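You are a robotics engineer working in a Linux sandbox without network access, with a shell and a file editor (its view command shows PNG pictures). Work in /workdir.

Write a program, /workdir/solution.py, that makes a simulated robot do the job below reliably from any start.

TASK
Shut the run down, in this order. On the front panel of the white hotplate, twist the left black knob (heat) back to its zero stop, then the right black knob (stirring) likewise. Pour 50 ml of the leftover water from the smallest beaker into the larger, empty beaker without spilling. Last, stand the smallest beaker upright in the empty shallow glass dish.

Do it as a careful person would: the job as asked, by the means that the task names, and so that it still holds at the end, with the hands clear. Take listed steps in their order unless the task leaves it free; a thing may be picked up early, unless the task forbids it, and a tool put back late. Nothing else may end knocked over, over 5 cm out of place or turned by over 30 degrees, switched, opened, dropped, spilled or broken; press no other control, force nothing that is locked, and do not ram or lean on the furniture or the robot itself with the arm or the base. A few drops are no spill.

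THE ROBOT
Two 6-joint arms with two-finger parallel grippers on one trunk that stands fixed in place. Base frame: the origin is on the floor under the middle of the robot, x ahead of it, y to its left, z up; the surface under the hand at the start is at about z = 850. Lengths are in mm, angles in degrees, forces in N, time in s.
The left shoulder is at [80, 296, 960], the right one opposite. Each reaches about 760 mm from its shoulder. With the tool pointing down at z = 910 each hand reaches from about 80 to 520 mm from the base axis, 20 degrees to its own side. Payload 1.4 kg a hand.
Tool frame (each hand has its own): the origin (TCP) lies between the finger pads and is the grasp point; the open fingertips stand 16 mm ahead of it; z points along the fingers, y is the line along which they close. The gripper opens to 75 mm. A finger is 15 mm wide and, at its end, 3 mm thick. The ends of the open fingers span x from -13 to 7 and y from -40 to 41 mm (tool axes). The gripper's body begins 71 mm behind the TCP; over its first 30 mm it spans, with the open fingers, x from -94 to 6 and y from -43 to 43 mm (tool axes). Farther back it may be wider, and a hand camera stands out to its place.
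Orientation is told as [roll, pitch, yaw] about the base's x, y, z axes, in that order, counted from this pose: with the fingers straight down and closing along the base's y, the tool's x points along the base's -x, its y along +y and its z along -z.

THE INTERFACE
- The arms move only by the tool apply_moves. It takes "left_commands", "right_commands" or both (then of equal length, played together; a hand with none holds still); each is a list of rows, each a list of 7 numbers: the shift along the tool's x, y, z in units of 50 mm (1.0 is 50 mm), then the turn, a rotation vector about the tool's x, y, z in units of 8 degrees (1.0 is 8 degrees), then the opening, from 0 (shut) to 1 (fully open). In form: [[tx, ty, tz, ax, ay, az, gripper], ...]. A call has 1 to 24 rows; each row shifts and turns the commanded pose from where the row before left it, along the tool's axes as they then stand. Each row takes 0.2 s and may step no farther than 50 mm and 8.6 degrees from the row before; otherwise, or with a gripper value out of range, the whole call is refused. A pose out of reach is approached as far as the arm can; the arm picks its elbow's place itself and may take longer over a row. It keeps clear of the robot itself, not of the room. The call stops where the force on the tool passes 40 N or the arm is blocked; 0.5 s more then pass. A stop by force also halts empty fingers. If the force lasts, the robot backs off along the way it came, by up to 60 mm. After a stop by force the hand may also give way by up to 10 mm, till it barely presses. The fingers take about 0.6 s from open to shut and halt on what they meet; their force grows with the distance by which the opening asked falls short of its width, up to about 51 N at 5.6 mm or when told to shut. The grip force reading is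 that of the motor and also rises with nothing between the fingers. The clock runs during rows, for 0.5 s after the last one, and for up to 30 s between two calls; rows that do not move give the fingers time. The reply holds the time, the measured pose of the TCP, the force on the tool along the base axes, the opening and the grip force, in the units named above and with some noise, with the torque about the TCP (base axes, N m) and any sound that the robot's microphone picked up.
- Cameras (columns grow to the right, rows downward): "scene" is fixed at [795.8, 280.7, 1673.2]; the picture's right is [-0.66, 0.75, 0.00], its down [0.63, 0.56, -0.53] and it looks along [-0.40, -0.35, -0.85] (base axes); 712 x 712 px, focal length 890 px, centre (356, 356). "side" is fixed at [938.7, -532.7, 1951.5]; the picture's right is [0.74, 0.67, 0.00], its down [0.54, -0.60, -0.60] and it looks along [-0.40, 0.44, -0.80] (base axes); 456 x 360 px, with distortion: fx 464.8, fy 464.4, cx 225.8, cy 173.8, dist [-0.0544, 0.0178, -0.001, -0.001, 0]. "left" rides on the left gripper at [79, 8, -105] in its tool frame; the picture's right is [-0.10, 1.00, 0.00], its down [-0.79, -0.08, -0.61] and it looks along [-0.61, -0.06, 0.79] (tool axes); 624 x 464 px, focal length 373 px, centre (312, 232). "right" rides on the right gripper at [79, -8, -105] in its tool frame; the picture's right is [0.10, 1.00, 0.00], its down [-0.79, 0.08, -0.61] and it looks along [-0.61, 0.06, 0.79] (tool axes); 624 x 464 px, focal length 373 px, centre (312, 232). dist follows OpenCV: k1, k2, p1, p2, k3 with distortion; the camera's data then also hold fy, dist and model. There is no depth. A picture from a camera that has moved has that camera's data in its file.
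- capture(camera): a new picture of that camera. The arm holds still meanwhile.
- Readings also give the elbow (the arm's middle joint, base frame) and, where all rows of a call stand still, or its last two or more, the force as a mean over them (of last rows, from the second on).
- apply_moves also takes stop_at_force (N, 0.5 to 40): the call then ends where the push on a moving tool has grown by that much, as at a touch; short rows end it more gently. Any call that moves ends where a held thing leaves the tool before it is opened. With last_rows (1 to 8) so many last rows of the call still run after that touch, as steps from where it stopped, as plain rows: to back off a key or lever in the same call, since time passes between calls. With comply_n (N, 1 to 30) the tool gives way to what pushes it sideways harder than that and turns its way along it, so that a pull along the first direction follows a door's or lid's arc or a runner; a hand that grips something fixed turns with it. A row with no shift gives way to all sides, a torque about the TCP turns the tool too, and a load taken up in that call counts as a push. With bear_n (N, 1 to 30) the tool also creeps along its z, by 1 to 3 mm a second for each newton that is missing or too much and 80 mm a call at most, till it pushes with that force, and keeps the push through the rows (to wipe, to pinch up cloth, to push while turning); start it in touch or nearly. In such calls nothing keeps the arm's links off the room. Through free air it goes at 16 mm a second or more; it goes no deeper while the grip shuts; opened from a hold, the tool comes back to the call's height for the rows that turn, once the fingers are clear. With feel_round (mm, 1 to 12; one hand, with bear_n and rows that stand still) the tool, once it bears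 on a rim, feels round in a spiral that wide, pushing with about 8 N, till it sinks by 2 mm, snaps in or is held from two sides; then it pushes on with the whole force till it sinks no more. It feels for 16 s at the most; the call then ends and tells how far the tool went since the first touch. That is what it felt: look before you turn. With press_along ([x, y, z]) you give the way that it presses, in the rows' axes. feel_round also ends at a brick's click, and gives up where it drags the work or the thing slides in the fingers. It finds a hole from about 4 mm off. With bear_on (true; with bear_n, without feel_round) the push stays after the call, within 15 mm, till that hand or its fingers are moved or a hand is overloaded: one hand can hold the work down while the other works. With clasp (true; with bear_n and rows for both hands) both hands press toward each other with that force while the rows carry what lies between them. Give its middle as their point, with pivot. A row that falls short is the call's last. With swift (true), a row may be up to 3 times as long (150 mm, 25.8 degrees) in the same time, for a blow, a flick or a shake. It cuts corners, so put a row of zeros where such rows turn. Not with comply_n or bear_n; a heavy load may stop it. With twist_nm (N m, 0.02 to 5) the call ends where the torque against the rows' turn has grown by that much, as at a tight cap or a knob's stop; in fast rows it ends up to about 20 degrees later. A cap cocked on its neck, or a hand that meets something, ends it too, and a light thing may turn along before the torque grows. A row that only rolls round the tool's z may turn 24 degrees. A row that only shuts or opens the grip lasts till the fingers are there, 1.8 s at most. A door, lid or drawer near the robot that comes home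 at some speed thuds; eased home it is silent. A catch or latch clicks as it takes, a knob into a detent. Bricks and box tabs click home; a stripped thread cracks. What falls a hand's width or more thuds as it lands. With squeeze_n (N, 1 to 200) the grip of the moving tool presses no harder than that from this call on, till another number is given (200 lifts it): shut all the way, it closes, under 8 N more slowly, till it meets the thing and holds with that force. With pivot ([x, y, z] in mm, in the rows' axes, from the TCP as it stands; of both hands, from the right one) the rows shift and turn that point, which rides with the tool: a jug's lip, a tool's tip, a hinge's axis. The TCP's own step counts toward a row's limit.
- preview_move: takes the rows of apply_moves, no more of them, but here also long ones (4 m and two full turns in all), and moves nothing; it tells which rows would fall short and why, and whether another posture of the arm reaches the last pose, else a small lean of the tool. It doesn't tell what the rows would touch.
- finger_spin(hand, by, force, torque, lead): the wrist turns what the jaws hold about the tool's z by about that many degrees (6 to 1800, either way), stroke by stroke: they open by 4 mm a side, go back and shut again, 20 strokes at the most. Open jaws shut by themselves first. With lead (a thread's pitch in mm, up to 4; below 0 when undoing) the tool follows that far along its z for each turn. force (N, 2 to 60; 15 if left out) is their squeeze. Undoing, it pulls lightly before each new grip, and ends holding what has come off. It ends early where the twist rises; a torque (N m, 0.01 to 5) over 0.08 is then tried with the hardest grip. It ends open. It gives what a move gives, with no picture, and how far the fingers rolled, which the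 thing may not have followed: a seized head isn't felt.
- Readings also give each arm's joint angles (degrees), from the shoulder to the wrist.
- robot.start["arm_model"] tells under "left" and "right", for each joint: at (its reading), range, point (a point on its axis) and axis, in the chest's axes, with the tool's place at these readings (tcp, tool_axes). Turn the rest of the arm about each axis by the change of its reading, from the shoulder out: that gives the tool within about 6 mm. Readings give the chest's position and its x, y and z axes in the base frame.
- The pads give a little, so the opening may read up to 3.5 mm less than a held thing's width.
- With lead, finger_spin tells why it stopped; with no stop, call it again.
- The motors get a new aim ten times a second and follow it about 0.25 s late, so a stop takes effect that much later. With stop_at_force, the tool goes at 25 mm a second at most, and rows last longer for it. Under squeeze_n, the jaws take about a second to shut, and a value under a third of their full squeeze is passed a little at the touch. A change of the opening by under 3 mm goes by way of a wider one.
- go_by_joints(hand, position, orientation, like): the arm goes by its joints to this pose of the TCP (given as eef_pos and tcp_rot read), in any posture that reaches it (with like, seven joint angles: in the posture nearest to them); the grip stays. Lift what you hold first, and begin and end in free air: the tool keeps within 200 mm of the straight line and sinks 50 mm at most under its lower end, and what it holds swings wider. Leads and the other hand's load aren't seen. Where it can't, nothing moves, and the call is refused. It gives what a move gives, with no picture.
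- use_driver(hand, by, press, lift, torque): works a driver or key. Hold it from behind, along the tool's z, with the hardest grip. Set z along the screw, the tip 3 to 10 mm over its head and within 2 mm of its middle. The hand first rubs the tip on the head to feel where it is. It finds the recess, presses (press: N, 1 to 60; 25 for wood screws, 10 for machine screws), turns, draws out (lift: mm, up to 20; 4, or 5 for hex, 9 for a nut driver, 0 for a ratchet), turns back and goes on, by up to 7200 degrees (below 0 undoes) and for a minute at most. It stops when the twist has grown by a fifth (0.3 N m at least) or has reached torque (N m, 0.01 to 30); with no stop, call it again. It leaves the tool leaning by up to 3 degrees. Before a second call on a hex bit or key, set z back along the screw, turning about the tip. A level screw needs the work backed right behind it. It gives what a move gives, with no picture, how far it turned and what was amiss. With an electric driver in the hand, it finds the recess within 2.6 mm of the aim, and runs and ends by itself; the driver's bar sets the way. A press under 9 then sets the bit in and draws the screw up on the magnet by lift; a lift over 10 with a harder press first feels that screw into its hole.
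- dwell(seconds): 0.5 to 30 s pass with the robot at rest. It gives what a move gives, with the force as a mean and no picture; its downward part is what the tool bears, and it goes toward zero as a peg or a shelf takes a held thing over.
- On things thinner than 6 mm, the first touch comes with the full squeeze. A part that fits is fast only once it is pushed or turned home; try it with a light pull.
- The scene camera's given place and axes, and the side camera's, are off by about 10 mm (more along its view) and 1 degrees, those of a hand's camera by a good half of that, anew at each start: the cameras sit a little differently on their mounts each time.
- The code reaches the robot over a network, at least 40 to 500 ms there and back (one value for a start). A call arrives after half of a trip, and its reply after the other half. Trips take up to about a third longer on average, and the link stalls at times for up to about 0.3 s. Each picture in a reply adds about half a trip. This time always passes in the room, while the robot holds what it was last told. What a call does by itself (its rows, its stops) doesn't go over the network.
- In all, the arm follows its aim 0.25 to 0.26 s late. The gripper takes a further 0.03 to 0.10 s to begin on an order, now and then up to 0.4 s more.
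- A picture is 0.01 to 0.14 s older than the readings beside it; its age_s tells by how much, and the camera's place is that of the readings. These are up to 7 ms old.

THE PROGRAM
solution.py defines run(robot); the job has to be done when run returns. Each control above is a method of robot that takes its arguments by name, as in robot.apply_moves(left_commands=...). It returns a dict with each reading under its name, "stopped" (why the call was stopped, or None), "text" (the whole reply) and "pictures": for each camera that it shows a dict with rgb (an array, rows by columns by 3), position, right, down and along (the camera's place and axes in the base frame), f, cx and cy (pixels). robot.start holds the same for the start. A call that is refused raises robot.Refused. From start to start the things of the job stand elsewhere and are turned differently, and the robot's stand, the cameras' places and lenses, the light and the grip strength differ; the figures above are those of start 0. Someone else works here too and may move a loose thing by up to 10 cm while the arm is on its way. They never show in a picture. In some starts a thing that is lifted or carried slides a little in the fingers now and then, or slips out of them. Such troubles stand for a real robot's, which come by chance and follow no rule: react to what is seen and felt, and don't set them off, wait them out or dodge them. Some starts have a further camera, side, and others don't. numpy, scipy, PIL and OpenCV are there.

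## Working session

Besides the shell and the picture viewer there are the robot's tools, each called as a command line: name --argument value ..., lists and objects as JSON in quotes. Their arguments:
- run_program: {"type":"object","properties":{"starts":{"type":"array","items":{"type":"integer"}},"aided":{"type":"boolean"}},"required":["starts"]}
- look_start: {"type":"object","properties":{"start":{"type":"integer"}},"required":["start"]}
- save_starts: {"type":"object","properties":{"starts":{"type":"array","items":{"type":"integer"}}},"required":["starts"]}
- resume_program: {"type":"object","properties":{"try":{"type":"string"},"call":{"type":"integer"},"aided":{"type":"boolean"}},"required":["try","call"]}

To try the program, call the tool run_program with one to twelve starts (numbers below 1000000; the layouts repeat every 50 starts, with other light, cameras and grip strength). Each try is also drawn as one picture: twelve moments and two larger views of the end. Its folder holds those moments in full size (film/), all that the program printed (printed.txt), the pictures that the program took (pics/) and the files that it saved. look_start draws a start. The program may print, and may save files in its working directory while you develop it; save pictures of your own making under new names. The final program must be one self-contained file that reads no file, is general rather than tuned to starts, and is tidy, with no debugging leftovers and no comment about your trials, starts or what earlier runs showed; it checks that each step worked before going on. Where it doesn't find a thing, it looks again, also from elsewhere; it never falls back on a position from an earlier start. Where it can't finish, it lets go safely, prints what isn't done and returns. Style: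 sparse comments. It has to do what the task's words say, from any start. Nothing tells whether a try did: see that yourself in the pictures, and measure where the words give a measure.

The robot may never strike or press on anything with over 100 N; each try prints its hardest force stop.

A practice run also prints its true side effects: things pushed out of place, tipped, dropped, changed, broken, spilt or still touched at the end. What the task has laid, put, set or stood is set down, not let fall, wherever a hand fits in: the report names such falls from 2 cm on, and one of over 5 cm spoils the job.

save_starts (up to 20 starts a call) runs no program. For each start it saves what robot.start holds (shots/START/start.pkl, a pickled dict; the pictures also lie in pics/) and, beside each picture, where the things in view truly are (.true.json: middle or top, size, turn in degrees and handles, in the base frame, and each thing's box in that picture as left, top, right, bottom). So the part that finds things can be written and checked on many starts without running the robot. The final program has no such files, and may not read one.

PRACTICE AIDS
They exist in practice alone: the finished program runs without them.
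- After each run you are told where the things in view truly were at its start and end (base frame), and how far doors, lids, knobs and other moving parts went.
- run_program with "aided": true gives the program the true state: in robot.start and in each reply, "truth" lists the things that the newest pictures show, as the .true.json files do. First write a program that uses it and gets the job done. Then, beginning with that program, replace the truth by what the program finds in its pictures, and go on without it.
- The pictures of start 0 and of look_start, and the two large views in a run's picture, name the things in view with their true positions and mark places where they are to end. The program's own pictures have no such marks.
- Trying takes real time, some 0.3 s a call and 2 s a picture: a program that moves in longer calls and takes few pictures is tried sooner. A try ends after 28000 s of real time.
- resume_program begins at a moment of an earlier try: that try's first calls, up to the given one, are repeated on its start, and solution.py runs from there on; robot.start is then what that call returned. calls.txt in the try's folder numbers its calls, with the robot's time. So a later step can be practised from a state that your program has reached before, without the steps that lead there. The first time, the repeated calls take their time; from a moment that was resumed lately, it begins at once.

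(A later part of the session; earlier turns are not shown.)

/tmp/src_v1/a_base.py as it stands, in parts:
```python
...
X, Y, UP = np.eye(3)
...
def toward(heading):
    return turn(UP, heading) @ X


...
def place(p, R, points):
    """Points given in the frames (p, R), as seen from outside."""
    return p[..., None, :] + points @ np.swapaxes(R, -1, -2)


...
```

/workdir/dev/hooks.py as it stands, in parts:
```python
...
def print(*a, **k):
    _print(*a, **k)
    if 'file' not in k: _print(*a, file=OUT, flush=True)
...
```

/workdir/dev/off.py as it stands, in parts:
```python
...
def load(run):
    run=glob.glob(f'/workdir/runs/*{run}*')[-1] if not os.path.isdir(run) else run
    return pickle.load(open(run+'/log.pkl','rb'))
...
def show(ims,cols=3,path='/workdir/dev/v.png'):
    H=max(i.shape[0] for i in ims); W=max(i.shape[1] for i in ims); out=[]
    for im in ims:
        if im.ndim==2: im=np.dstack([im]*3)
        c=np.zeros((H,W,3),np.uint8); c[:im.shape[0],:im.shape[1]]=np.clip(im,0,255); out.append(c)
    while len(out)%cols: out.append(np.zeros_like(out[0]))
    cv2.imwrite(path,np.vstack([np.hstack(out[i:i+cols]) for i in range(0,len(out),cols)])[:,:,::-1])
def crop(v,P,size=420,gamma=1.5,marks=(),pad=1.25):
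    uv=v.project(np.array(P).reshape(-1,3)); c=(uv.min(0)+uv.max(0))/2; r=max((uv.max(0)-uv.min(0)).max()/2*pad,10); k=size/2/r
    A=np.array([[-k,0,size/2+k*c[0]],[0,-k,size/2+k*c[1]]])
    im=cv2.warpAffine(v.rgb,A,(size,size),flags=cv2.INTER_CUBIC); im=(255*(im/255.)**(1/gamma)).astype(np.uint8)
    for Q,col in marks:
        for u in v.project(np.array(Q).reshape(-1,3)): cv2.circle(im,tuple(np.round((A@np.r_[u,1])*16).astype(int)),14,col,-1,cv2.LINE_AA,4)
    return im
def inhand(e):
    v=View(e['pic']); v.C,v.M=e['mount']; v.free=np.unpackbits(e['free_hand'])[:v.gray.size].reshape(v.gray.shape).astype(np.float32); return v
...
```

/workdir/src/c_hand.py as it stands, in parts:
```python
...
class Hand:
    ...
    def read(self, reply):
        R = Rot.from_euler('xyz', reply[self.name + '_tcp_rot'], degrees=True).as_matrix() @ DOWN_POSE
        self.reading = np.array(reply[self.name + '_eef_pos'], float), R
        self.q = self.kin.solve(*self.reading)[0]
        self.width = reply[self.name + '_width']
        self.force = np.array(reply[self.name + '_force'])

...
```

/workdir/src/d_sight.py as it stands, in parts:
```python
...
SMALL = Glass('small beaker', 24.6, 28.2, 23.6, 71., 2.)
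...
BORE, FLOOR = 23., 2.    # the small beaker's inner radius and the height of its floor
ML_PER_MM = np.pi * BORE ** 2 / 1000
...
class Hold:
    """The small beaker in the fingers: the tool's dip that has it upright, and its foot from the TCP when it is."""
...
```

View /workdir/dev/v.png

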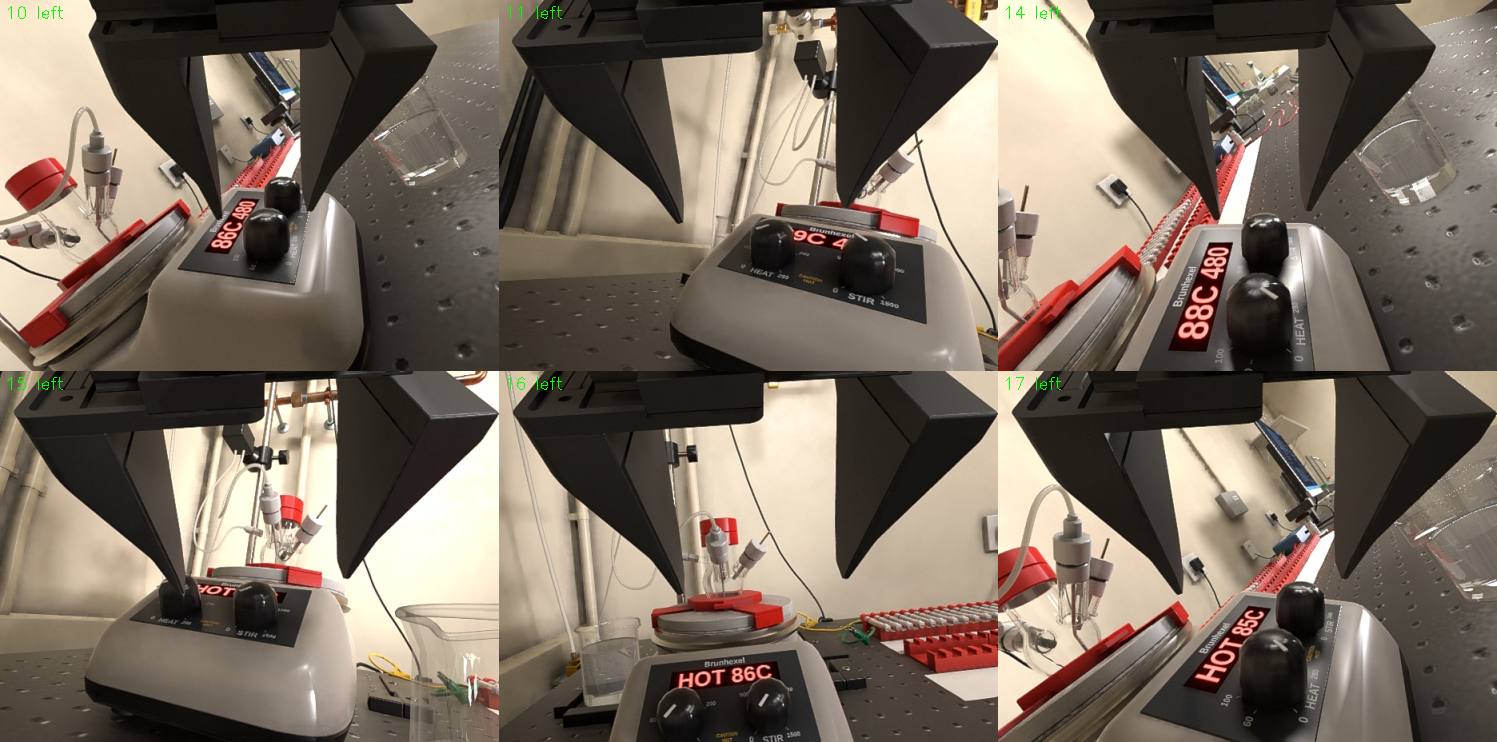

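```bash
cd /workdir && grep -vE '^      c' runs/011_start85/trace.txt | cut -c1-200 | sed -n '1,12p;40,85p'; python - <<'E'
import json,glob,collections
c=collections.Counter()
for s in range(40):
    T={}
    for f in glob.glob(f'/workdir/shots/{s}/pics/*.true.json'):
        for t in json.load(open(f))['things']: T.setdefault(t['name'],t)
    c[(T['heat knob'].get('now'),T['stirring speed knob'].get('now'))]+=1
print(c); print(T['heat knob'], T.keys())
E
```

```text
[4] c14 t22 look right sure True score 200 jump [ 1.3  4.1 -1. ] [ 0.5 -0.6 -2.8] tcp [ 333.7 -271.2 1060.4]
[5] c16 t24 look right sure True score 171 jump [-0.8 -0.  -0.3] [-0.4 -0.1 -0. ] tcp [ 348.3  -98.7 1059.1]
[6] c19 t30 look left sure True score 166 jump [ 6.   4.  -2.3] [ 2.2  0.2 -2.5] tcp [ 344.3   80.6 1057. ]
[7] c21 t33 look left sure True score 156 jump [-0.5 -1.2  0.6] [-0.3 -0.1 -0.2] tcp [ 329.5  206.  1061.2]
  align small beaker [-325.  147.] 0.58 0.67
  align larger beaker [ 1.5 -1. ] 0.59 0.59
  survey larger beaker [ 539.5 -100.5] c 0.61 seen 3.39 err [ 4.5 -1.5] 
  survey small beaker [311. 109.] c 0.58 seen 0.16 err [-320.  145.] 
  survey dish [594.  223.5] c 0.50 seen 3.44 err [ 5.  -1.5] 
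[8] c22 t33 look left sure True score 155 jump [-0.1  0.1 -0. ] [0. 0. 0.] tcp [ 329.4  206.1 1061.1]
  track larger beaker [539.  -99.5] c 0.51 seen 1.00 err [ 4.  -0.5] 
  track dish [592. 223.] c 0.43 seen 1.00 err [ 3. -2.] 
[17] c55 t108 look right sure True score 171 jump [-0.3 -0.4 -0.2] [-0.3 -0.   0. ] tcp [ 349.   -99.5 1058.5]
[18] c58 t114 look left sure True score 191 jump [-0.3 -0.7 -1.1] [ 0.2 -0.4  0.2] tcp [ 338.6   80.6 1060.6]
[19] c60 t116 look left sure True score 157 jump [-0.3 -0.4  0.3] [-0.3 -0.1 -0.2] tcp [ 329.4  208.  1062.4]
  survey larger beaker [ 539.5 -100. ] c 0.58 seen 3.56 err [ 4.5 -1. ] 
  survey small beaker [311.5 109.5] c 0.58 seen 0.17 err [-319.5  145.5] 
  survey dish [593.5 222.5] c 0.45 seen 3.65 err [ 4.5 -2.5] 
  pick 55.62 left Hold(30.0,[  6.   0. -52.]) -62.13
[20] c62 t129 look left sure True score 32 jump [-0.7 -0.2 -0.3] [-0.   0.1 -0.1] tcp [272.5 185.8 961.4]
  track larger beaker [ 546. -110.] c 0.43 seen 0.85 err [ 11. -11.] 
  track small beaker [301.5 107. ] c 0.01 seen 0.79 err [-329.5  143. ] TARGET
  search small beaker [411.5  68.5] c 0.24 seen 1.00 err [-219.5  104.5] 
Starting the step over: the small beaker does not show where it was.
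[21] c68 t139 look right sure True score 183 jump [ 0.3  0.5 -0.2] [ 0.2 -0.1  0.1] tcp [ 330.5 -268.8 1058.7]
[22] c70 t142 look right sure True score 171 jump [-0.2 -0.3 -0.2] [-0.3  0.  -0.1] tcp [ 349.2 -100.8 1059.6]
[23] c73 t148 look left sure True score 192 jump [ 0.4 -0.3 -1.1] [ 0.3 -0.1  0.2] tcp [ 339.1   81.4 1060.4]
[24] c75 t151 look left sure True score 156 jump [-0.  -0.1  0.8] [-0.3 -0.1 -0.2] tcp [ 330.9  210.7 1062.3]
  survey larger beaker [ 539.5 -100.5] c 0.60 seen 3.54 err [ 4.5 -1.5] 
  survey small beaker [310.5 111. ] c 0.57 seen 0.13 err [-320.5  147. ] 
  survey dish [592.5 222.5] c 0.50 seen 3.64 err [ 3.5 -2.5] 
  pick 54.97 left Hold(30.0,[  6.   0. -52.]) -62.02
[25] c77 t163 look left sure True score 39 jump [-2.3  0.5  1. ] [ 0.  -0.1 -0. ] tcp [267.2 187.8 961.1]
  track larger beaker [ 546.  -110.5] c 0.42 seen 0.85 err [ 11.  -11.5] 
  track small beaker [301.5 111. ] c 0.05 seen 0.79 err [-329.5  147. ] TARGET
  search small beaker [409.5  69. ] c 0.27 seen 1.00 err [-221.5  105. ] 
Starting the step over: the small beaker does not show where it was.
[26] c83 t174 look right sure True score 182 jump [0.4 0.2 0.1] [ 0.3 -0.1  0. ] tcp [ 330.9 -269.9 1059.7]
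[27] c85 t177 look right sure True score 171 jump [-0.1 -0.5 -0.1] [-0.3 -0.   0. ] tcp [ 348.6  -99.3 1059.3]
[28] c88 t183 look left sure True score 188 jump [ 1.8 -0.4 -2.2] [ 0.3 -0.   0.3] tcp [ 340.    79.8 1059.1]
[29] c90 t185 look left sure True score 158 jump [ 0.  -0.7  0.8] [-0.3 -0.  -0.2] tcp [ 331.2  206.4 1062.6]
  survey larger beaker [ 539.5 -100.5] c 0.59 seen 3.55 err [ 4.5 -1.5] 
  survey small beaker [310. 111.] c 0.58 seen 0.16 err [-321.  147.] 
  survey dish [594. 223.] c 0.48 seen 3.65 err [ 5. -2.] 
  pick 54.58 left Hold(30.0,[  6.   0. -52.]) -62.07
[30] c92 t198 look left sure True score 36 jump [-0.2 -0.4 -0.5] [ 0.   0.1 -0. ] tcp [269.2 187.4 961.5]
  track larger beaker [ 546.  -110.5] c 0.44 seen 0.86 err [ 11.  -11.5] 
  track small beaker [303. 120.] c 0.05 seen 0.74 err [-328.  156.] TARGET
  search small beaker [411.5  67.5] c 0.25 seen 1.00 err [-219.5  103.5] 
Starting the step over: the small beaker does not show where it was.
[31] c98 t208 look right sure True score 186 jump [ 0.2  0.2 -0. ] [ 0.3 -0.1 -0.1] tcp [ 331.1 -269.2 1058.7]
[32] c100 t211 look right sure True score 172 jump [-0.2 -0.3 -0.3] [-0.3 -0.   0.1] tcp [ 349.8  -99.8 1058.1]
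[33] c103 t217 look left sure True score 194 jump [ 0.4  0.4 -0.6] [ 0.3 -0.1  0.2] tcp [ 340.4   81.2 1061.8]
[34] c105 t219 look left sure True score 157 jump [ 0.1 -0.   0.6] [-0.4 -0.1 -0.2] tcp [ 330.7  208.4 1061.6]
  survey larger beaker [ 540.  -100.5] c 0.59 seen 3.56 err [ 5.  -1.5] 
  survey small beaker [309.5 107.5] c 0.60 seen 0.15 err [-321.5  143.5] 
  survey dish [593.5 223. ] c 0.47 seen 3.65 err [ 4.5 -2. ] 
  pick 54.23 left Hold(30.0,[  6.   0. -52.]) -62.64
Counter({(90.0, 90.0): 40})
{'name': 'heat knob', 'centre': [664.0, 188.0, 922.0], 'handles': [[663.0, 188.0, 924.0]], 'moves': 'turns', 'axis': [0.57, 0.0, -0.82], 'pivot': [669.0, 188.0, 915.0], 'now': 90.0, 'shut_open': [0.0, 280.0], 'box': [319, 153, 329, 163]} dict_keys(['heat knob', 'stirring speed knob', 'small beaker', 'medium beaker', 'petri dish', 'red crocodile clip', 'purge tube connector', 'hotplate stirrer', 'paper strip', 'purge tube', 'cell stand', 'vent tube', 'glass cell', 'cell cap'])
```

```bash
cd /workdir && grep -E '^      c' runs/011_start77/trace.txt | sed -n '18,45p' | cut -c1-200; echo; sed -n '/pick/,$p' runs/011_start53/trace.txt | head -48 | cut -c1-200; sed -n '66,76p' runs/011_start53/calls.txt | cut -c1-400
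```

```text
      c29 t52.1 left rows 2 p [721.3 252.2 928.6] qerr [ 0.1  0.2 -0.4  0.6 -0.2  0.1] bias [-0.   0.   0.3 -0.3 -0.   0. ] F [ 8.7 -0.3  2.1] w 39.5
      c30 t53.1 left rows 2 p [719.1 248.1 926.8] qerr [-0.1  0.  -0.2 -0.1  0.2 -0. ] bias [ 0.1  0.1  0.   0.  -0.2  0.1] F [-5.2 -1.1 -1.6] w 39.5
      c31 t56.1 left rows 6 p [718.9 247.6 927.2] qerr [-0.1 -0.3  0.5 -0.7  0.4 -0.4] bias [-0.   0.1 -0.1 -0.  -0.1  0.1] F [0.8 0.4 2.2] w 22.4
      c32 t61.3 left rows 23 p [716.4 236.6 924.6] qerr [-0.2  0.2 -0.6  0.3  1.1  1. ] bias [-0.   0.1 -0.1 -0.  -0.1  0.1] F [-7.1  0.8  0.2] w 22.4
      c33 t62.6 left rows 3 p [716.4 237.6 925.1] qerr [-0.2  0.2 -0.7  0.3  0.7  0.6] bias [-0.   0.1 -0.1 -0.  -0.1  0.1] F [-5.5  2.2  0.3] w 40.3
      c34 t64.4 left rows 6 p [700.1 237.6 942.7] qerr [ 0.1 -0.7 -0.   0.4  0.2  0.1] bias [-0.   0.1 -0.1 -0.  -0.1  0.1] F [ 5.8 -0.7 -0.4] w 40.3
      c35 t66.4 left rows 3 p [700.3 238.1 942.2] qerr [ 0.1 -0.8  0.   0.4  0.1  0.1] bias [ 0.  -0.2 -0.1  0.1 -0.   0.1] F [ 0.8 -0.8  0. ] w 74.9
      c38 t72.6 left rows 21 p [702.1 204.4 959.2] qerr [ 0.1  0.2  0.6 -0.7  0.1 -0. ] bias [ 0.  -0.2 -0.1  0.1 -0.   0.1] F [-16.1   2.   -3. ] w 74.9
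      c40 t74.3 left rows 3 p [704.2 202.1 958.4] qerr [ 0.   0.4  0.2 -0.1 -0.  -0. ] bias [ 0.1 -0.1  0.2 -0.2  0.   0.1] F [-1.1 -0.3  0.8] w 40.0
      c41 t75.9 left rows 5 p [710.5 198.4 943.6] qerr [-0.   0.8 -1.1  0.3  0.1 -0.2] bias [ 0.1 -0.1  0.2 -0.2  0.   0.1] F [-8.3  1.4 -1.1] w 40.0
      c42 t76.9 left rows 2 p [711.6 198.3 943.2] qerr [-0.1  0.5 -0.6  0.2 -0.3 -0.2] bias [ 0.1  0.2 -0.3 -0.1  0.1  0. ] F [-5.6  1.1 -0.7] w 40.0
      c44 t78.8 left rows 5 p [721.6 197.2 931.5] qerr [ 0.  -1.1  2.9 -2.1  0.1  0.2] bias [-0.   0.5 -0.6  0.1 -0.1 -0. ] F [-7.3  1.1 -0.1] w 40.0
      c45 t79.8 left rows 2 p [723.2 197.  928.7] qerr [ 0.  -0.3  0.2  0.4  0.1  0.1] bias [-0.   0.   0.6 -0.8 -0.   0. ] F [-1.7  0.9 -1.6] w 40.0
      c46 t82.8 left rows 6 p [723.6 196.8 926.5] qerr [-0.   0.1 -1.1  1.5 -0.   0.1] bias [-0.  -0.1  0.7 -0.6 -0.   0.1] F [ 1.3  1.  -0.7] w 22.9
      c47 t88.2 left rows 24 p [723.2 197.2 927.2] qerr [ 0.8 -0.2 -0.9  2.9 -0.2  0.8] bias [-0.  -0.1  0.7 -0.6 -0.   0.1] F [-2.8  4.1  0. ] w 22.6
      c48 t89.6 left rows 3 p [718.  188.  922.4] qerr [-0.1 -0.2 -0.7  1.3 -0.1  0.6] bias [-0.  -0.1  0.7 -0.6 -0.   0.1] F [-4.7  2.6 -0.3] w 39.5
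      c49 t91.3 left rows 6 p [700.8 187.5 938.9] qerr [-0.  -0.5 -0.9  1.3  0.1  0. ] bias [-0.  -0.1  0.7 -0.6 -0.   0.1] F [ 6.6 -1.5  0.2] w 39.5
      c50 t93.6 left rows 3 p [701.  188.8 938.2] qerr [ 0.1 -0.5 -1.   1.3  0.1  0.1] bias [-0.  -0.3  0.3 -0.1  0.   0.1] F [ 0.5  0.2 -0.4] w 74.6
      c52 t96.7 left rows 10 p [700.9 200.5 987.7] qerr [-0.2  2.  -3.9  2.  -0.3 -0.2] bias [-0.  -0.3  0.3 -0.1  0.   0.1] F [ 3.6 -0.9  0.4] w 74.6
      c54 t101.0 left rows 14 p [727.5 206.8 960. ] qerr [-0.1  0.1  0.9 -0.4 -0.1 -0.3] bias [-0.1  0.5 -1.3  0.7 -0.1 -0. ] F [-8.7  0.  -0.9] w 74.6
      c56 t102.7 left rows 3 p [722.4 205.4 947.4] qerr [-0.1 -0.   0.8 -1.1  0.4 -0.1] bias [-0.1  0.5 -0.9  0.6 -0.1 -0.1] F [-8.9 -0.3 -1. ] w 39.5
      c57 t104.1 left rows 4 p [724.1 205.9 946.9] qerr [ 0.   1.   0.8 -4.2  1.1 -0.5] bias [-0.1  0.5 -0.9  0.6 -0.1 -0.1] F [-14.2   1.    1.8] w 39.8
      c58 t105.1 left rows 2 p [724.1 206.  946.5] qerr [ 0.1  1.2  0.3 -3.8  1.4 -0.6] bias [-0.1  0.9 -0.6 -1.1  0.3 -0.3] F [-5.3  0.5  6.4] w 39.8
      c59 t106.1 left rows 2 p [724.4 203.4 946.2] qerr [-0.1  1.1  0.2 -3.5  1.4 -0.6] bias [-0.   1.5 -0.5 -2.5  1.  -0.6] F [-8.2  2.7  9.2] w 40.0
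      c61 t108.3 left rows 6 p [731.2 202.  948.2] qerr [ 0.   2.4  0.2 -4.1  2.4 -0.7] bias [-0.1  2.1 -0.4 -2.5  1.7 -0.9] F [-18.7   2.9   9.1] w 40.0
      c62 t109.2 left rows 2 p [731.1 202.1 947.8] qerr [ 0.   2.1  0.9 -4.7  2.4 -0.7] bias [-0.1  2.5 -0.3 -2.5  2.5 -1.2] F [-10.5   3.2  13.2] w 40.0
      c63 t110.2 left rows 2 p [731.3 202.  947.6] qerr [ 0.   2.1  0.8 -4.5  2.5 -0.7] bias [-0.   2.5  0.2 -2.5  2.5 -1.5] F [-8.6  2.4 14. ] w 40.3
      c64 t114.8 left rows 6 p [733.4 195.9 944.3] qerr [-0.3  1.8  0.1 -2.7  2.9 -0.6] bias [-0.   2.5  0.6 -2.5  2.5 -1.9] F [-13.2   2.3  11. ] w 0.0

  pick 43.81 left Hold(30.0,[  6.   0. -52.]) -43.69
      c62 t120.2 left rows 11 p [349.3  22.8 960.4] qerr [-0.2  0.3 -0.4 -0.  -0.3 -0.2] bias [ 0.4 -0.  -0.   0.1  0.3  0.1] F [-1.1  2.  -0.5] w 74.9
[20] c63 t120 look left sure True score 70 jump [-0.8  0.3 -0.6] [0.1 0.1 0.1] tcp [348.7  23.3 959.4]
  track larger beaker [ 462.  -210.5] c 0.28 seen 0.91 err [ 7.  -3.5] 
  track small beaker [415.5 -41. ] c 0.40 seen 0.87 err [ 9.5 -5. ] TARGET
      c64 t123.1 left rows 9 p [370.9   1.5 901. ] qerr [ 0.1 -0.1  0.1 -0.4  0.4  0.1] bias [ 0.3  0.1 -0.2  0.1  0.2  0. ] F [-0.5 -0.1  1.9] w 74.9
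[21] c65 t123 look left sure True score 33 jump [-2.  -1.1  0.1] [ 0.  -0.  -0.1] tcp [368.7   0.2 901.2]
  track larger beaker [ 458.5 -198.5] c 0.18 seen 0.73 err [3.5 8.5] 
  track small beaker [413.  -38.5] c 0.40 seen 1.00 err [ 7.  -2.5] TARGET
      c66 t125.8 left rows 8 p [408.1 -34.7 902.6] qerr [ 0.1  0.1 -0.1  0.2  0.5  0.2] bias [ 0.4  0.1 -0.1 -0.1  0.3  0.1] F [-4.1  1.9  0. ] w 74.9
[22] c67 t126 look left sure True score 27 jump [-0.1  0.  -0.4] [ 0.  -0.1 -0.1] tcp [407.8 -34.9 902.2]
  track larger beaker [ 463. -211.] c 0.16 seen 0.74 err [ 8. -4.] 
  track small beaker [415.  -40.5] c 0.41 seen 1.00 err [ 9.  -4.5] TARGET
      c68 t127.1 left rows 2 p [410.8 -35.8 902.8] qerr [ 0.1  0.1 -0.1 -0.  -0.  -0.1] bias [ 0.4  0.1 -0.2 -0.   0.5  0.1] F [-3.2  2.2  0. ] w 74.9
      c69 t130.0 left rows 6 p [412.  -35.6 903.5] qerr [ 0.1  0.1  0.2 -0.2 -0.3 -0.3] bias [ 0.4  0.2 -0.2 -0.   0.5  0.1] F [ 0.1 -1.8  2.6] w 53.6
  closed 53.60
      c70 t131.8 left rows 6 p [413.1 -34.8 935. ] qerr [ 0.1  0.2 -0.3  0.6 -0.2 -0.2] bias [ 0.4  0.2 -0.2 -0.   0.5  0.1] F [-1.3  1.9 -3.9] w 53.6
[23] c71 t132 look left sure True score 49 jump [-0.5  0.2 -0.8] [0.1 0.2 0.1] tcp [412.8 -34.6 933.8]
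  refit Hold(29.9,[  5.1   0.  -53.5]) 0.43 Hold(30.9,[  4.6   0.  -53.5]) 0.44
  hold Hold(29.9,[  5.1   0.  -53.5]) 0.43 centre [416.6 -38.1 915.8] tilt 0.36 err [ 8.6 -4.1 -0.2] true tilt 0
  track larger beaker [ 466.  -218.5] c 0.39 seen 0.57 err [ 11.  -11.5] 
  pour left -71.65 -65
  STOP left 72 stopped in row 10 (left hand): the held thing left the tool; the commanded pose is now the measured one [] [ 497.1  -78.7 1030. ] [-3.   1.7 -1.5]
      c72 t135.8 left rows 10 p [ 497.1  -78.7 1030. ] qerr [0. 0. 0. 0. 0. 0.] bias [ 0.5  0.3 -0.3  0.2  0.4  0. ] F [-3.   1.7 -1.5] w 30.7
Starting the step over: the beaker slipped out of the fingers.
      c73 t137.4 left rows 3 p [ 497.1  -77.7 1028.8] qerr [ 0.1  0.  -0.2  0.   0.1  0. ] bias [ 0.5  0.3 -0.3  0.2  0.4  0. ] F [-0.7  0.4 -0.6] w 74.9
      c74 t138.7 right rows 3 p [ 320.7 -300.4 1067.1] qerr [-0.1 -0.1  0.4 -0.1 -0.2 -0.1] bias [ 0.1  0.2 -0.1 -0.1 -0.   0.1] F [ 0.1 -0.1 -0.1] w 74.6
      c75 t142.4 left rows 14 p [ 319.2  220.5 1067.2] qerr [-0.2  0.7 -0.2  0.3 -0.3  0.1] bias [ 0.5  0.3 -0.3  0.2  0.4  0. ] F [ 2.1 -3.3  3.4] w 74.9
      c76 t144.5 right rows 7 p [ 331.  -271.  1058.6] qerr [ 0.3 -0.6  0.3 -0.2  0.1 -0.2] bias [ 0.1  0.2 -0.1 -0.1 -0.   0.1] F [-1.8 -1.4 -3.6] w 74.6
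[24] c77 t144 look right sure True score 191 jump [-0.2  0.3  0.1] [ 0.3 -0.2 -0.1] tcp [ 331.  -270.5 1059.2]
      c78 t147.2 right rows 8 p [ 350.3 -101.8 1060.4] qerr [ 0.4 -0.   0.2 -0.3  0.4  0.1] bias [ 0.2 -0.1  0.  -0.2  0.  -0. ] F [-2.  -2.8 -2.6] w 74.6
[25] c79 t147 look right sure True score 196 jump [ 0.3 -0.2 -0.4] [-0.4 -0.1 -0. ] tcp [ 350.7 -102.4 1059.9]
      c80 t150.1 right rows 9 p [ 320.  -299.  1067.6] qerr [-0.7 -0.   0.6 -0.3 -0.9 -0.5] bias [ 0.4 -0.1  0.1 -0.3  0.2  0. ] F [1.  1.3 1.4] w 74.6
      c81 t152.4 left rows 8 p [ 338.    80.4 1058.4] qerr [-0.3  0.5 -1.   0.4 -0.2 -0.1] bias [ 0.4  0.5 -0.4  0.3  0.3  0. ] F [-1.8  2.9 -3.3] w 74.9
[26] c82 t152 look left sure True score 197 jump [1.5 1.  0.4] [-0.2 -0.3  0.4] tcp [ 339.9   81.9 1059.4]
      c83 t154.9 left rows 7 p [ 331.3  208.8 1061.2] qerr [-0.  -0.2  0.4  0.1  0.2  0. ] bias [ 0.3  0.7 -0.8  0.5  0.2 -0. ] F [ 2.3 -3.1  2.5] w 74.9
[27] c84 t155 look left sure True score 174 jump [-0.4 -0.1  0.8] [-0.2 -0.  -0.2] tcp [ 330.9  208.1 1062.1]
  survey larger beaker [ 461.5 -208.5] c 0.57 seen 2.77 err [ 6.5 -1.5] 
  survey small beaker [378. 233.] c 0.20 seen 0.50 err [-55. 337.] 
  survey dish [424. 243.] c 0.44 seen 1.34 err [ 6. -2.] 
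      c85 t160.8 right rows 9 p [ 438.8 -221.4 1028.7] qerr [ 0.1  0.4 -0.8  0.3 -0.1  0.1] bias [ 0.1 -0.1  0.3 -0.4 -0.2 -0.2] F [-4.5 -1.6 -4.5] w 74.6
[28] c86 t161 look right sure True score 197 jump [0.7 0.1 0.9] [ 0.3  0.  -0. ] tcp [ 439.6 -221.  1029.8]
      c87 t163.7 right rows 9 p [ 400.7  -20.5 1039.6] qerr [ 0.3  0.3 -0.5  0.5  0.5  0. ] bias [ 0.1  0.1  0.  -0.3 -0.2 -0.2] F [-8.4 -7.9 -6.5] w 74.6
[29] c88 t164 look right sure True score 190 jump [-0.3  0.4 -0.4] [-0.4 -0.   0. ] tcp [ 400.4  -20.5 1038.8]
      c89 t167.5 right rows 13 p [ 319.7 -298.6 1067.2] qerr [-0.5 -0.1  0.6 -0.5 -0.3 -0.1] bias [ 0.2  0.2 -0.2 -0.1 -0.  -0.2] F [ 2.  -1.1  4.4] w 74.6
      c90 t169.7 left rows 7 p [ 429.3  150.7 1029.1] qerr [-0.1  0.1 -0.4  0.1 -0.3 -0.1] bias [ 0.3  0.7 -0.6  0.5  0.3 -0. ] F [-3.7  3.  -3.1] w 74.9
[30] c91 t170 look left sure True score 189 jump [ 0.9  1.2 -0.3] [0.1 0.1 0.2] tcp [ 430.2  152.4 1028.6]
      c92 t172.4 left rows 8 p [ 399.9   -0.  1039.9] qerr [ 0.  -0.3  0.5 -0.4  0.1 -0. ] bias [ 0.2  0.7 -0.8  0.5  0.1 -0. ] F [-6.8  7.2 -6.9] w 74.9
66 125.8 s apply_moves
67 125.9 s capture
68 127.1 s apply_moves
69 130.0 s apply_moves
70 131.8 s apply_moves
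71 132.0 s capture
72 135.8 s apply_moves
73 137.4 s apply_moves
74 138.7 s apply_moves
75 142.4 s apply_moves
76 144.5 s apply_moves
```

```bash
cd /workdir && cat dev/h5.py dev/h1.py dev/x4.py dev/x3.py; grep -E 'look|level|tipped| hold' runs/011_start58/trace.txt | sed -n '/level/,$p' | head -42 | cut -c1-170
```

```text
exec(open('dev/off.py').read())
np.set_printoptions(precision=2)
data=[]
for run,H0 in (('009_start100',Hold(41,(1.5,0,-37.9))),('010_start150',Hold(41.2,(2.3,0,-40.5)))):
    for i,e in enumerate(load(run)['log']):
        if 'held' in e: data.append((run[:3],i,e,H0))
for r,i,e,H0 in data:
    if r=='010':
        v=mkview(e); v.in_hand=inhand(e); lv=np.arange(5,66,.1); sc=H0.level_scores(v,lv); pk=[i for i in range(len(sc)) if sc[i]==sc[max(i-15,0):i+16].max()]
        print(i,e['truth']['small beaker'].get('tilt'),[(round(float(lv[i]),1),round(float(sc[i]),2)) for i in sorted(pk,key=lambda i:-sc[i])[:4]])
for mask in (1,0):
    out=[]
    for r,i,e,H0 in data:
        v=inhand(e)
        if not mask: v.free[:]=1
        same,fit=H0.vary(v,1.,[0],span(2,.5),span(1,.5),span(.9,.3))
        tries=mesh(span(16,2.),span(12,2.),[0],np.arange(-21,8,1.5)); tries=tries[norm(tries)>6]+np.r_[H0.dip,H0.offset]
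        H=Hold(tries[:,0],tries[:,1:]); sc=verdict(*SMALL.evidence(v,1.8,H.foot,H.axes)); b=tries[np.argmax(sc)]
        f,ff=Hold(b[0],b[1:]).vary(v,1.,span(1.5,.5),span(1.5,.5),span(1,.5),span(.9,.3))
        out.append(fit-ff)
        if not mask: print(r,i,same.offset,f'{fit:.2f}',f'{f.dip:.0f}',f.offset,f'{ff:.2f}')
    print(np.array(out))
exec(open('dev/off.py').read())
D=load(sys.argv[1]); L=D['log']
def inhand(e):
    v=View(e['pic']); v.C,v.M=e['mount']; v.free=np.unpackbits(e['free_hand'])[:v.gray.size].reshape(v.gray.shape).astype(np.float32); return v
ims=[]
H0=Hold(41,(0,0,-38.5))
for i,e in enumerate(L):
    if 'held' not in e: continue
    v=inhand(e); H=Hold(*e.get('refit',e['held']))
    ims.append(crop(v,H0.wall(),size=440,gamma=1.2,marks=[(SMALL.outline(H.foot,H.axes,v.C)[0],(0,255,0))] if len(sys.argv)>2 else [],pad=1.25))
    cv2.putText(ims[-1],str(i),(5,20),0,.7,(0,255,0),2)
show(ims[:12],4)

_pp = Beaker.pour_poses
def pp(self, *a):
    P, R = _pp(self, *a)
    return P + [-90, -30, 0], R
Beaker.pour_poses = pp
_see = Bench.see
def see(self, hand, target=None): return _see(self, hand, None if target is LARGE else target)
Bench.see = see

def main(robot):
    bench = Bench(robot)
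    knobs, beaker = Knobs(bench), Beaker(bench)
    bench.prepare()
    attempt(bench, beaker.pour)
    attempt(bench, beaker.stand_in_dish)
    for hand in bench.hands:
        bench.park(hand)
    print('water', beaker.at_first, beaker.water, beaker.lag)
  level [(67.5, 0.78), (97.8, 0.01), (81.5, -0.31), (88.8, -0.35)]
[26] c75 t150 look right sure True score 53 jump [-0.2 -0.2  0. ] [-0.   0.1 -0. ] tcp [ 602.  -224.   997.7]
  hold Hold(30.5,[  5.7   0.5 -50.3]) 0.53 centre [ 605.3 -230.9  983.9] tilt 42.87 err [-4.7  1.1 -1.1] true tilt 43
[27] c79 t163 look right sure True score 57 jump [-0.  -0.4 -0.2] [-0.  -0.1  0. ] tcp [ 604.  -217.5  993.7]
  tipped 73.05 72.57
[28] c81 t168 look right sure True score 42 jump [ 0.   2.4 -0.2] [0.2 0.1 0.3] tcp [ 602.9 -264.5  965.2]
  hold Hold(30.5,[  6.2   0.  -50.3]) 0.32 centre [ 607.5 -260.3  950.4] tilt 0.27 err [-3.5 -0.3 -0.6] true tilt 0
  level [(21.0, 0.8), (31.2, 0.4), (38.0, 0.37), (11.7, 0.34)]
[29] c84 t176 look right sure True score 63 jump [ 0.  -1.9  0.6] [-0.1 -0.1 -0.2] tcp [ 604.7 -221.7  993.8]
  hold Hold(30.5,[  6.2  -0.5 -50.3]) 0.43 centre [ 609.  -233.7  984. ] tilt 65.25 err [-4.   0.3 -1. ] true tilt 65
[30] c87 t183 look right sure True score 55 jump [ 0.1  0.  -0.1] [-0.  -0.  -0.1] tcp [ 602.8 -215.9  990.7]
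  tipped 74.53 74.32
[31] c89 t188 look right sure True score 37 jump [0.2 1.9 0.1] [ 0.1 -0.1  0.3] tcp [ 602.  -264.9  949.8]
  hold Hold(30.5,[  6.7   0.  -49.7]) 0.32 centre [ 607.  -260.5  935.7] tilt 0.46 err [-3.   0.5  0.7] true tilt 1
  level [(19.5, 0.62), (13.3, 0.46), (9.8, 0.42), (22.8, 0.31)]
[32] c92 t195 look right sure True score 64 jump [-0.6 -1.3  0.5] [-0.2 -0.  -0.2] tcp [ 601.8 -220.4  990.7]
  hold Hold(30.5,[  5.7  -0.5 -50. ]) 0.43 centre [ 605.6 -232.3  981.4] tilt 66.16 err [-5.4  0.7  0.4] true tilt 65
[33] c95 t202 look right sure True score 52 jump [ 0.2 -0.4 -0.7] [ 0.1  0.1 -0.1] tcp [ 603.2 -215.9  988. ]
  tipped 75.45 75.07
[34] c97 t207 look right sure True score 37 jump [0.6 1.5 0.3] [ 0.1 -0.1  0.3] tcp [ 602.3 -264.2  949. ]
  hold Hold(30.5,[  6.2   0.  -50. ]) 0.32 centre [ 607.  -260.   934.6] tilt 0.41 err [-4.  -0.  -0.4] true tilt 1
  level [(19.2, 0.67), (12.2, 0.45), (10.0, 0.42)]
[35] c100 t214 look right sure True score 60 jump [-0.5 -1.   0.2] [-0.2 -0.  -0.3] tcp [ 602.2 -221.5  988.9]
  hold Hold(30.5,[  4.2  -0.5 -50. ]) 0.44 centre [ 604.9 -233.9  980.7] tilt 66.48 err [-6.1  0.1  0.7] true tilt 65
[36] c103 t222 look right sure True score 50 jump [ 0.2 -0.2 -0.4] [ 0.1 -0.  -0. ] tcp [ 604.4 -214.8  986.9]
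  tipped 76.06 75.76
[37] c105 t227 look right sure True score 39 jump [0.5 1.4 0.5] [ 0.  -0.2  0.2] tcp [ 603.1 -263.8  946.9]
  hold Hold(30.5,[  6.7   0.  -50. ]) 0.31 centre [ 608.1 -259.3  932.4] tilt 0.24 err [-3.9 -0.3 -0.6] true tilt 2
  level [(14.2, 0.49), (20.0, 0.45), (10.5, 0.37)]
[38] c107 t238 look right sure True score 39 jump [-0.8 -2.6  1. ] [-0.2 -0.2 -0.1] tcp [ 481.  -154.   930.5]
  hold Hold(30.5,[  7.2   0.5 -50. ]) 0.36 centre [ 487.7 -151.2  916.1] tilt 0.36 err [-3.3 -0.2  0.1] true tilt 2
[39] c113 t248 look right sure True score 83 jump [-0.7  1.4  0.5] [-0.  -0.   0.1] tcp [ 404.2 -176.6  955.2]
[40] c115 t251 look right sure True score 135 jump [-0.1  0.7 -0.1] [ 0.1 -0.1 -0. ] tcp [ 411.3 -174.1  947.2]
[41] c117 t254 look right sure True score 54 jump [ 0.6 -1.3 -0.4] [ 0.   0.  -0.1] tcp [ 437.  -168.6  889.3]
[42] c119 t256 look right sure True score 51 jump [ 0.1 -1.1 -0.1] [-0.1  0.1 -0.2] tcp [ 487.  -148.5  889.9]
[43] c122 t262 look right sure True score 66 jump [ 0.   0.6 -0.5] [0.  0.1 0.1] tcp [ 490.5 -145.1  920.6]
  hold Hold(41.3,[  2.8  -1.  -39.3]) 0.37 centre [ 493.5 -145.   916.9] tilt 0.84 err [-2.5 -1.  -0.1] true tilt 1
[44] c124 t272 look right sure True score 54 jump [-0.1  0.2 -0.5] [-0.2 -0.1  0. ] tcp [386.2 -51.2 922.3]
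  hold Hold(41.3,[  1.3   1.  -39.6]) 0.37 centre [386.7 -49.6 918.3] tilt 0.57 err [-5.3  0.4 -0.7] true tilt 1
[45] c130 t282 look right sure True score 90 jump [-0.4  0.7 -0.2] [ 0.  -0.2 -0. ] tcp [320.7 -97.8 950.5]
[46] c133 t291 look left sure True score 19 jump [ 1.9  1.8 -2.5] [ 0.5 -0.1  0.2] tcp [419.9  29.5 960.7]
[47] c135 t294 look left sure False score 9 jump [0. 0. 0.] [0. 0. 0.] tcp [411.8   5.8 902.1]
```

```bash
cd /workdir && cat > dev/h6.py <<'E'
exec(open('dev/off.py').read())
ims=[]
for spec in sys.argv[1:]:
    run,idx=spec.split(':'); L=load(run)['log']
    for i in map(int,idx.split(',')):
        e=L[i]; v=inhand(e); H=Hold(*e.get('refit',e['held']))
        P=place(H.foot,H.axes,(toward(np.arange(0,360,30.))[:,None]*25+np.array([0,25])[:,None]*UP).reshape(-1,3))
        ang=np.array([130,180,230.])
        marks=[(place(H.foot,H.axes,toward(ang)*SMALL.base+UP*(ml/ML_PER_MM+FLOOR)),c) for ml,c in ((20,(0,255,0)),(10,(255,0,0)))]
        ims.append(crop(v,P,size=500,gamma=1.2,marks=marks,pad=1.1)); cv2.putText(ims[-1],f'{run[-4:]} {i}',(5,20),0,.7,(0,255,0),2)
show(ims,3)
E
grep -B3 level runs/011_start51/trace.txt | grep -E 'look|level' | cut -c1-100; python dev/h6.py 011_start58:28,31,34,37 011_start51:27,30
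```

```text
  level [(67.5, 0.72), (102.0, 0.0), (55.0, -0.38), (53.2, -0.38)]
  level [(20.5, 0.72), (30.5, 0.42), (46.5, 0.41), (11.2, 0.37)]
  level [(12.8, 0.65), (19.8, 0.6)]
```

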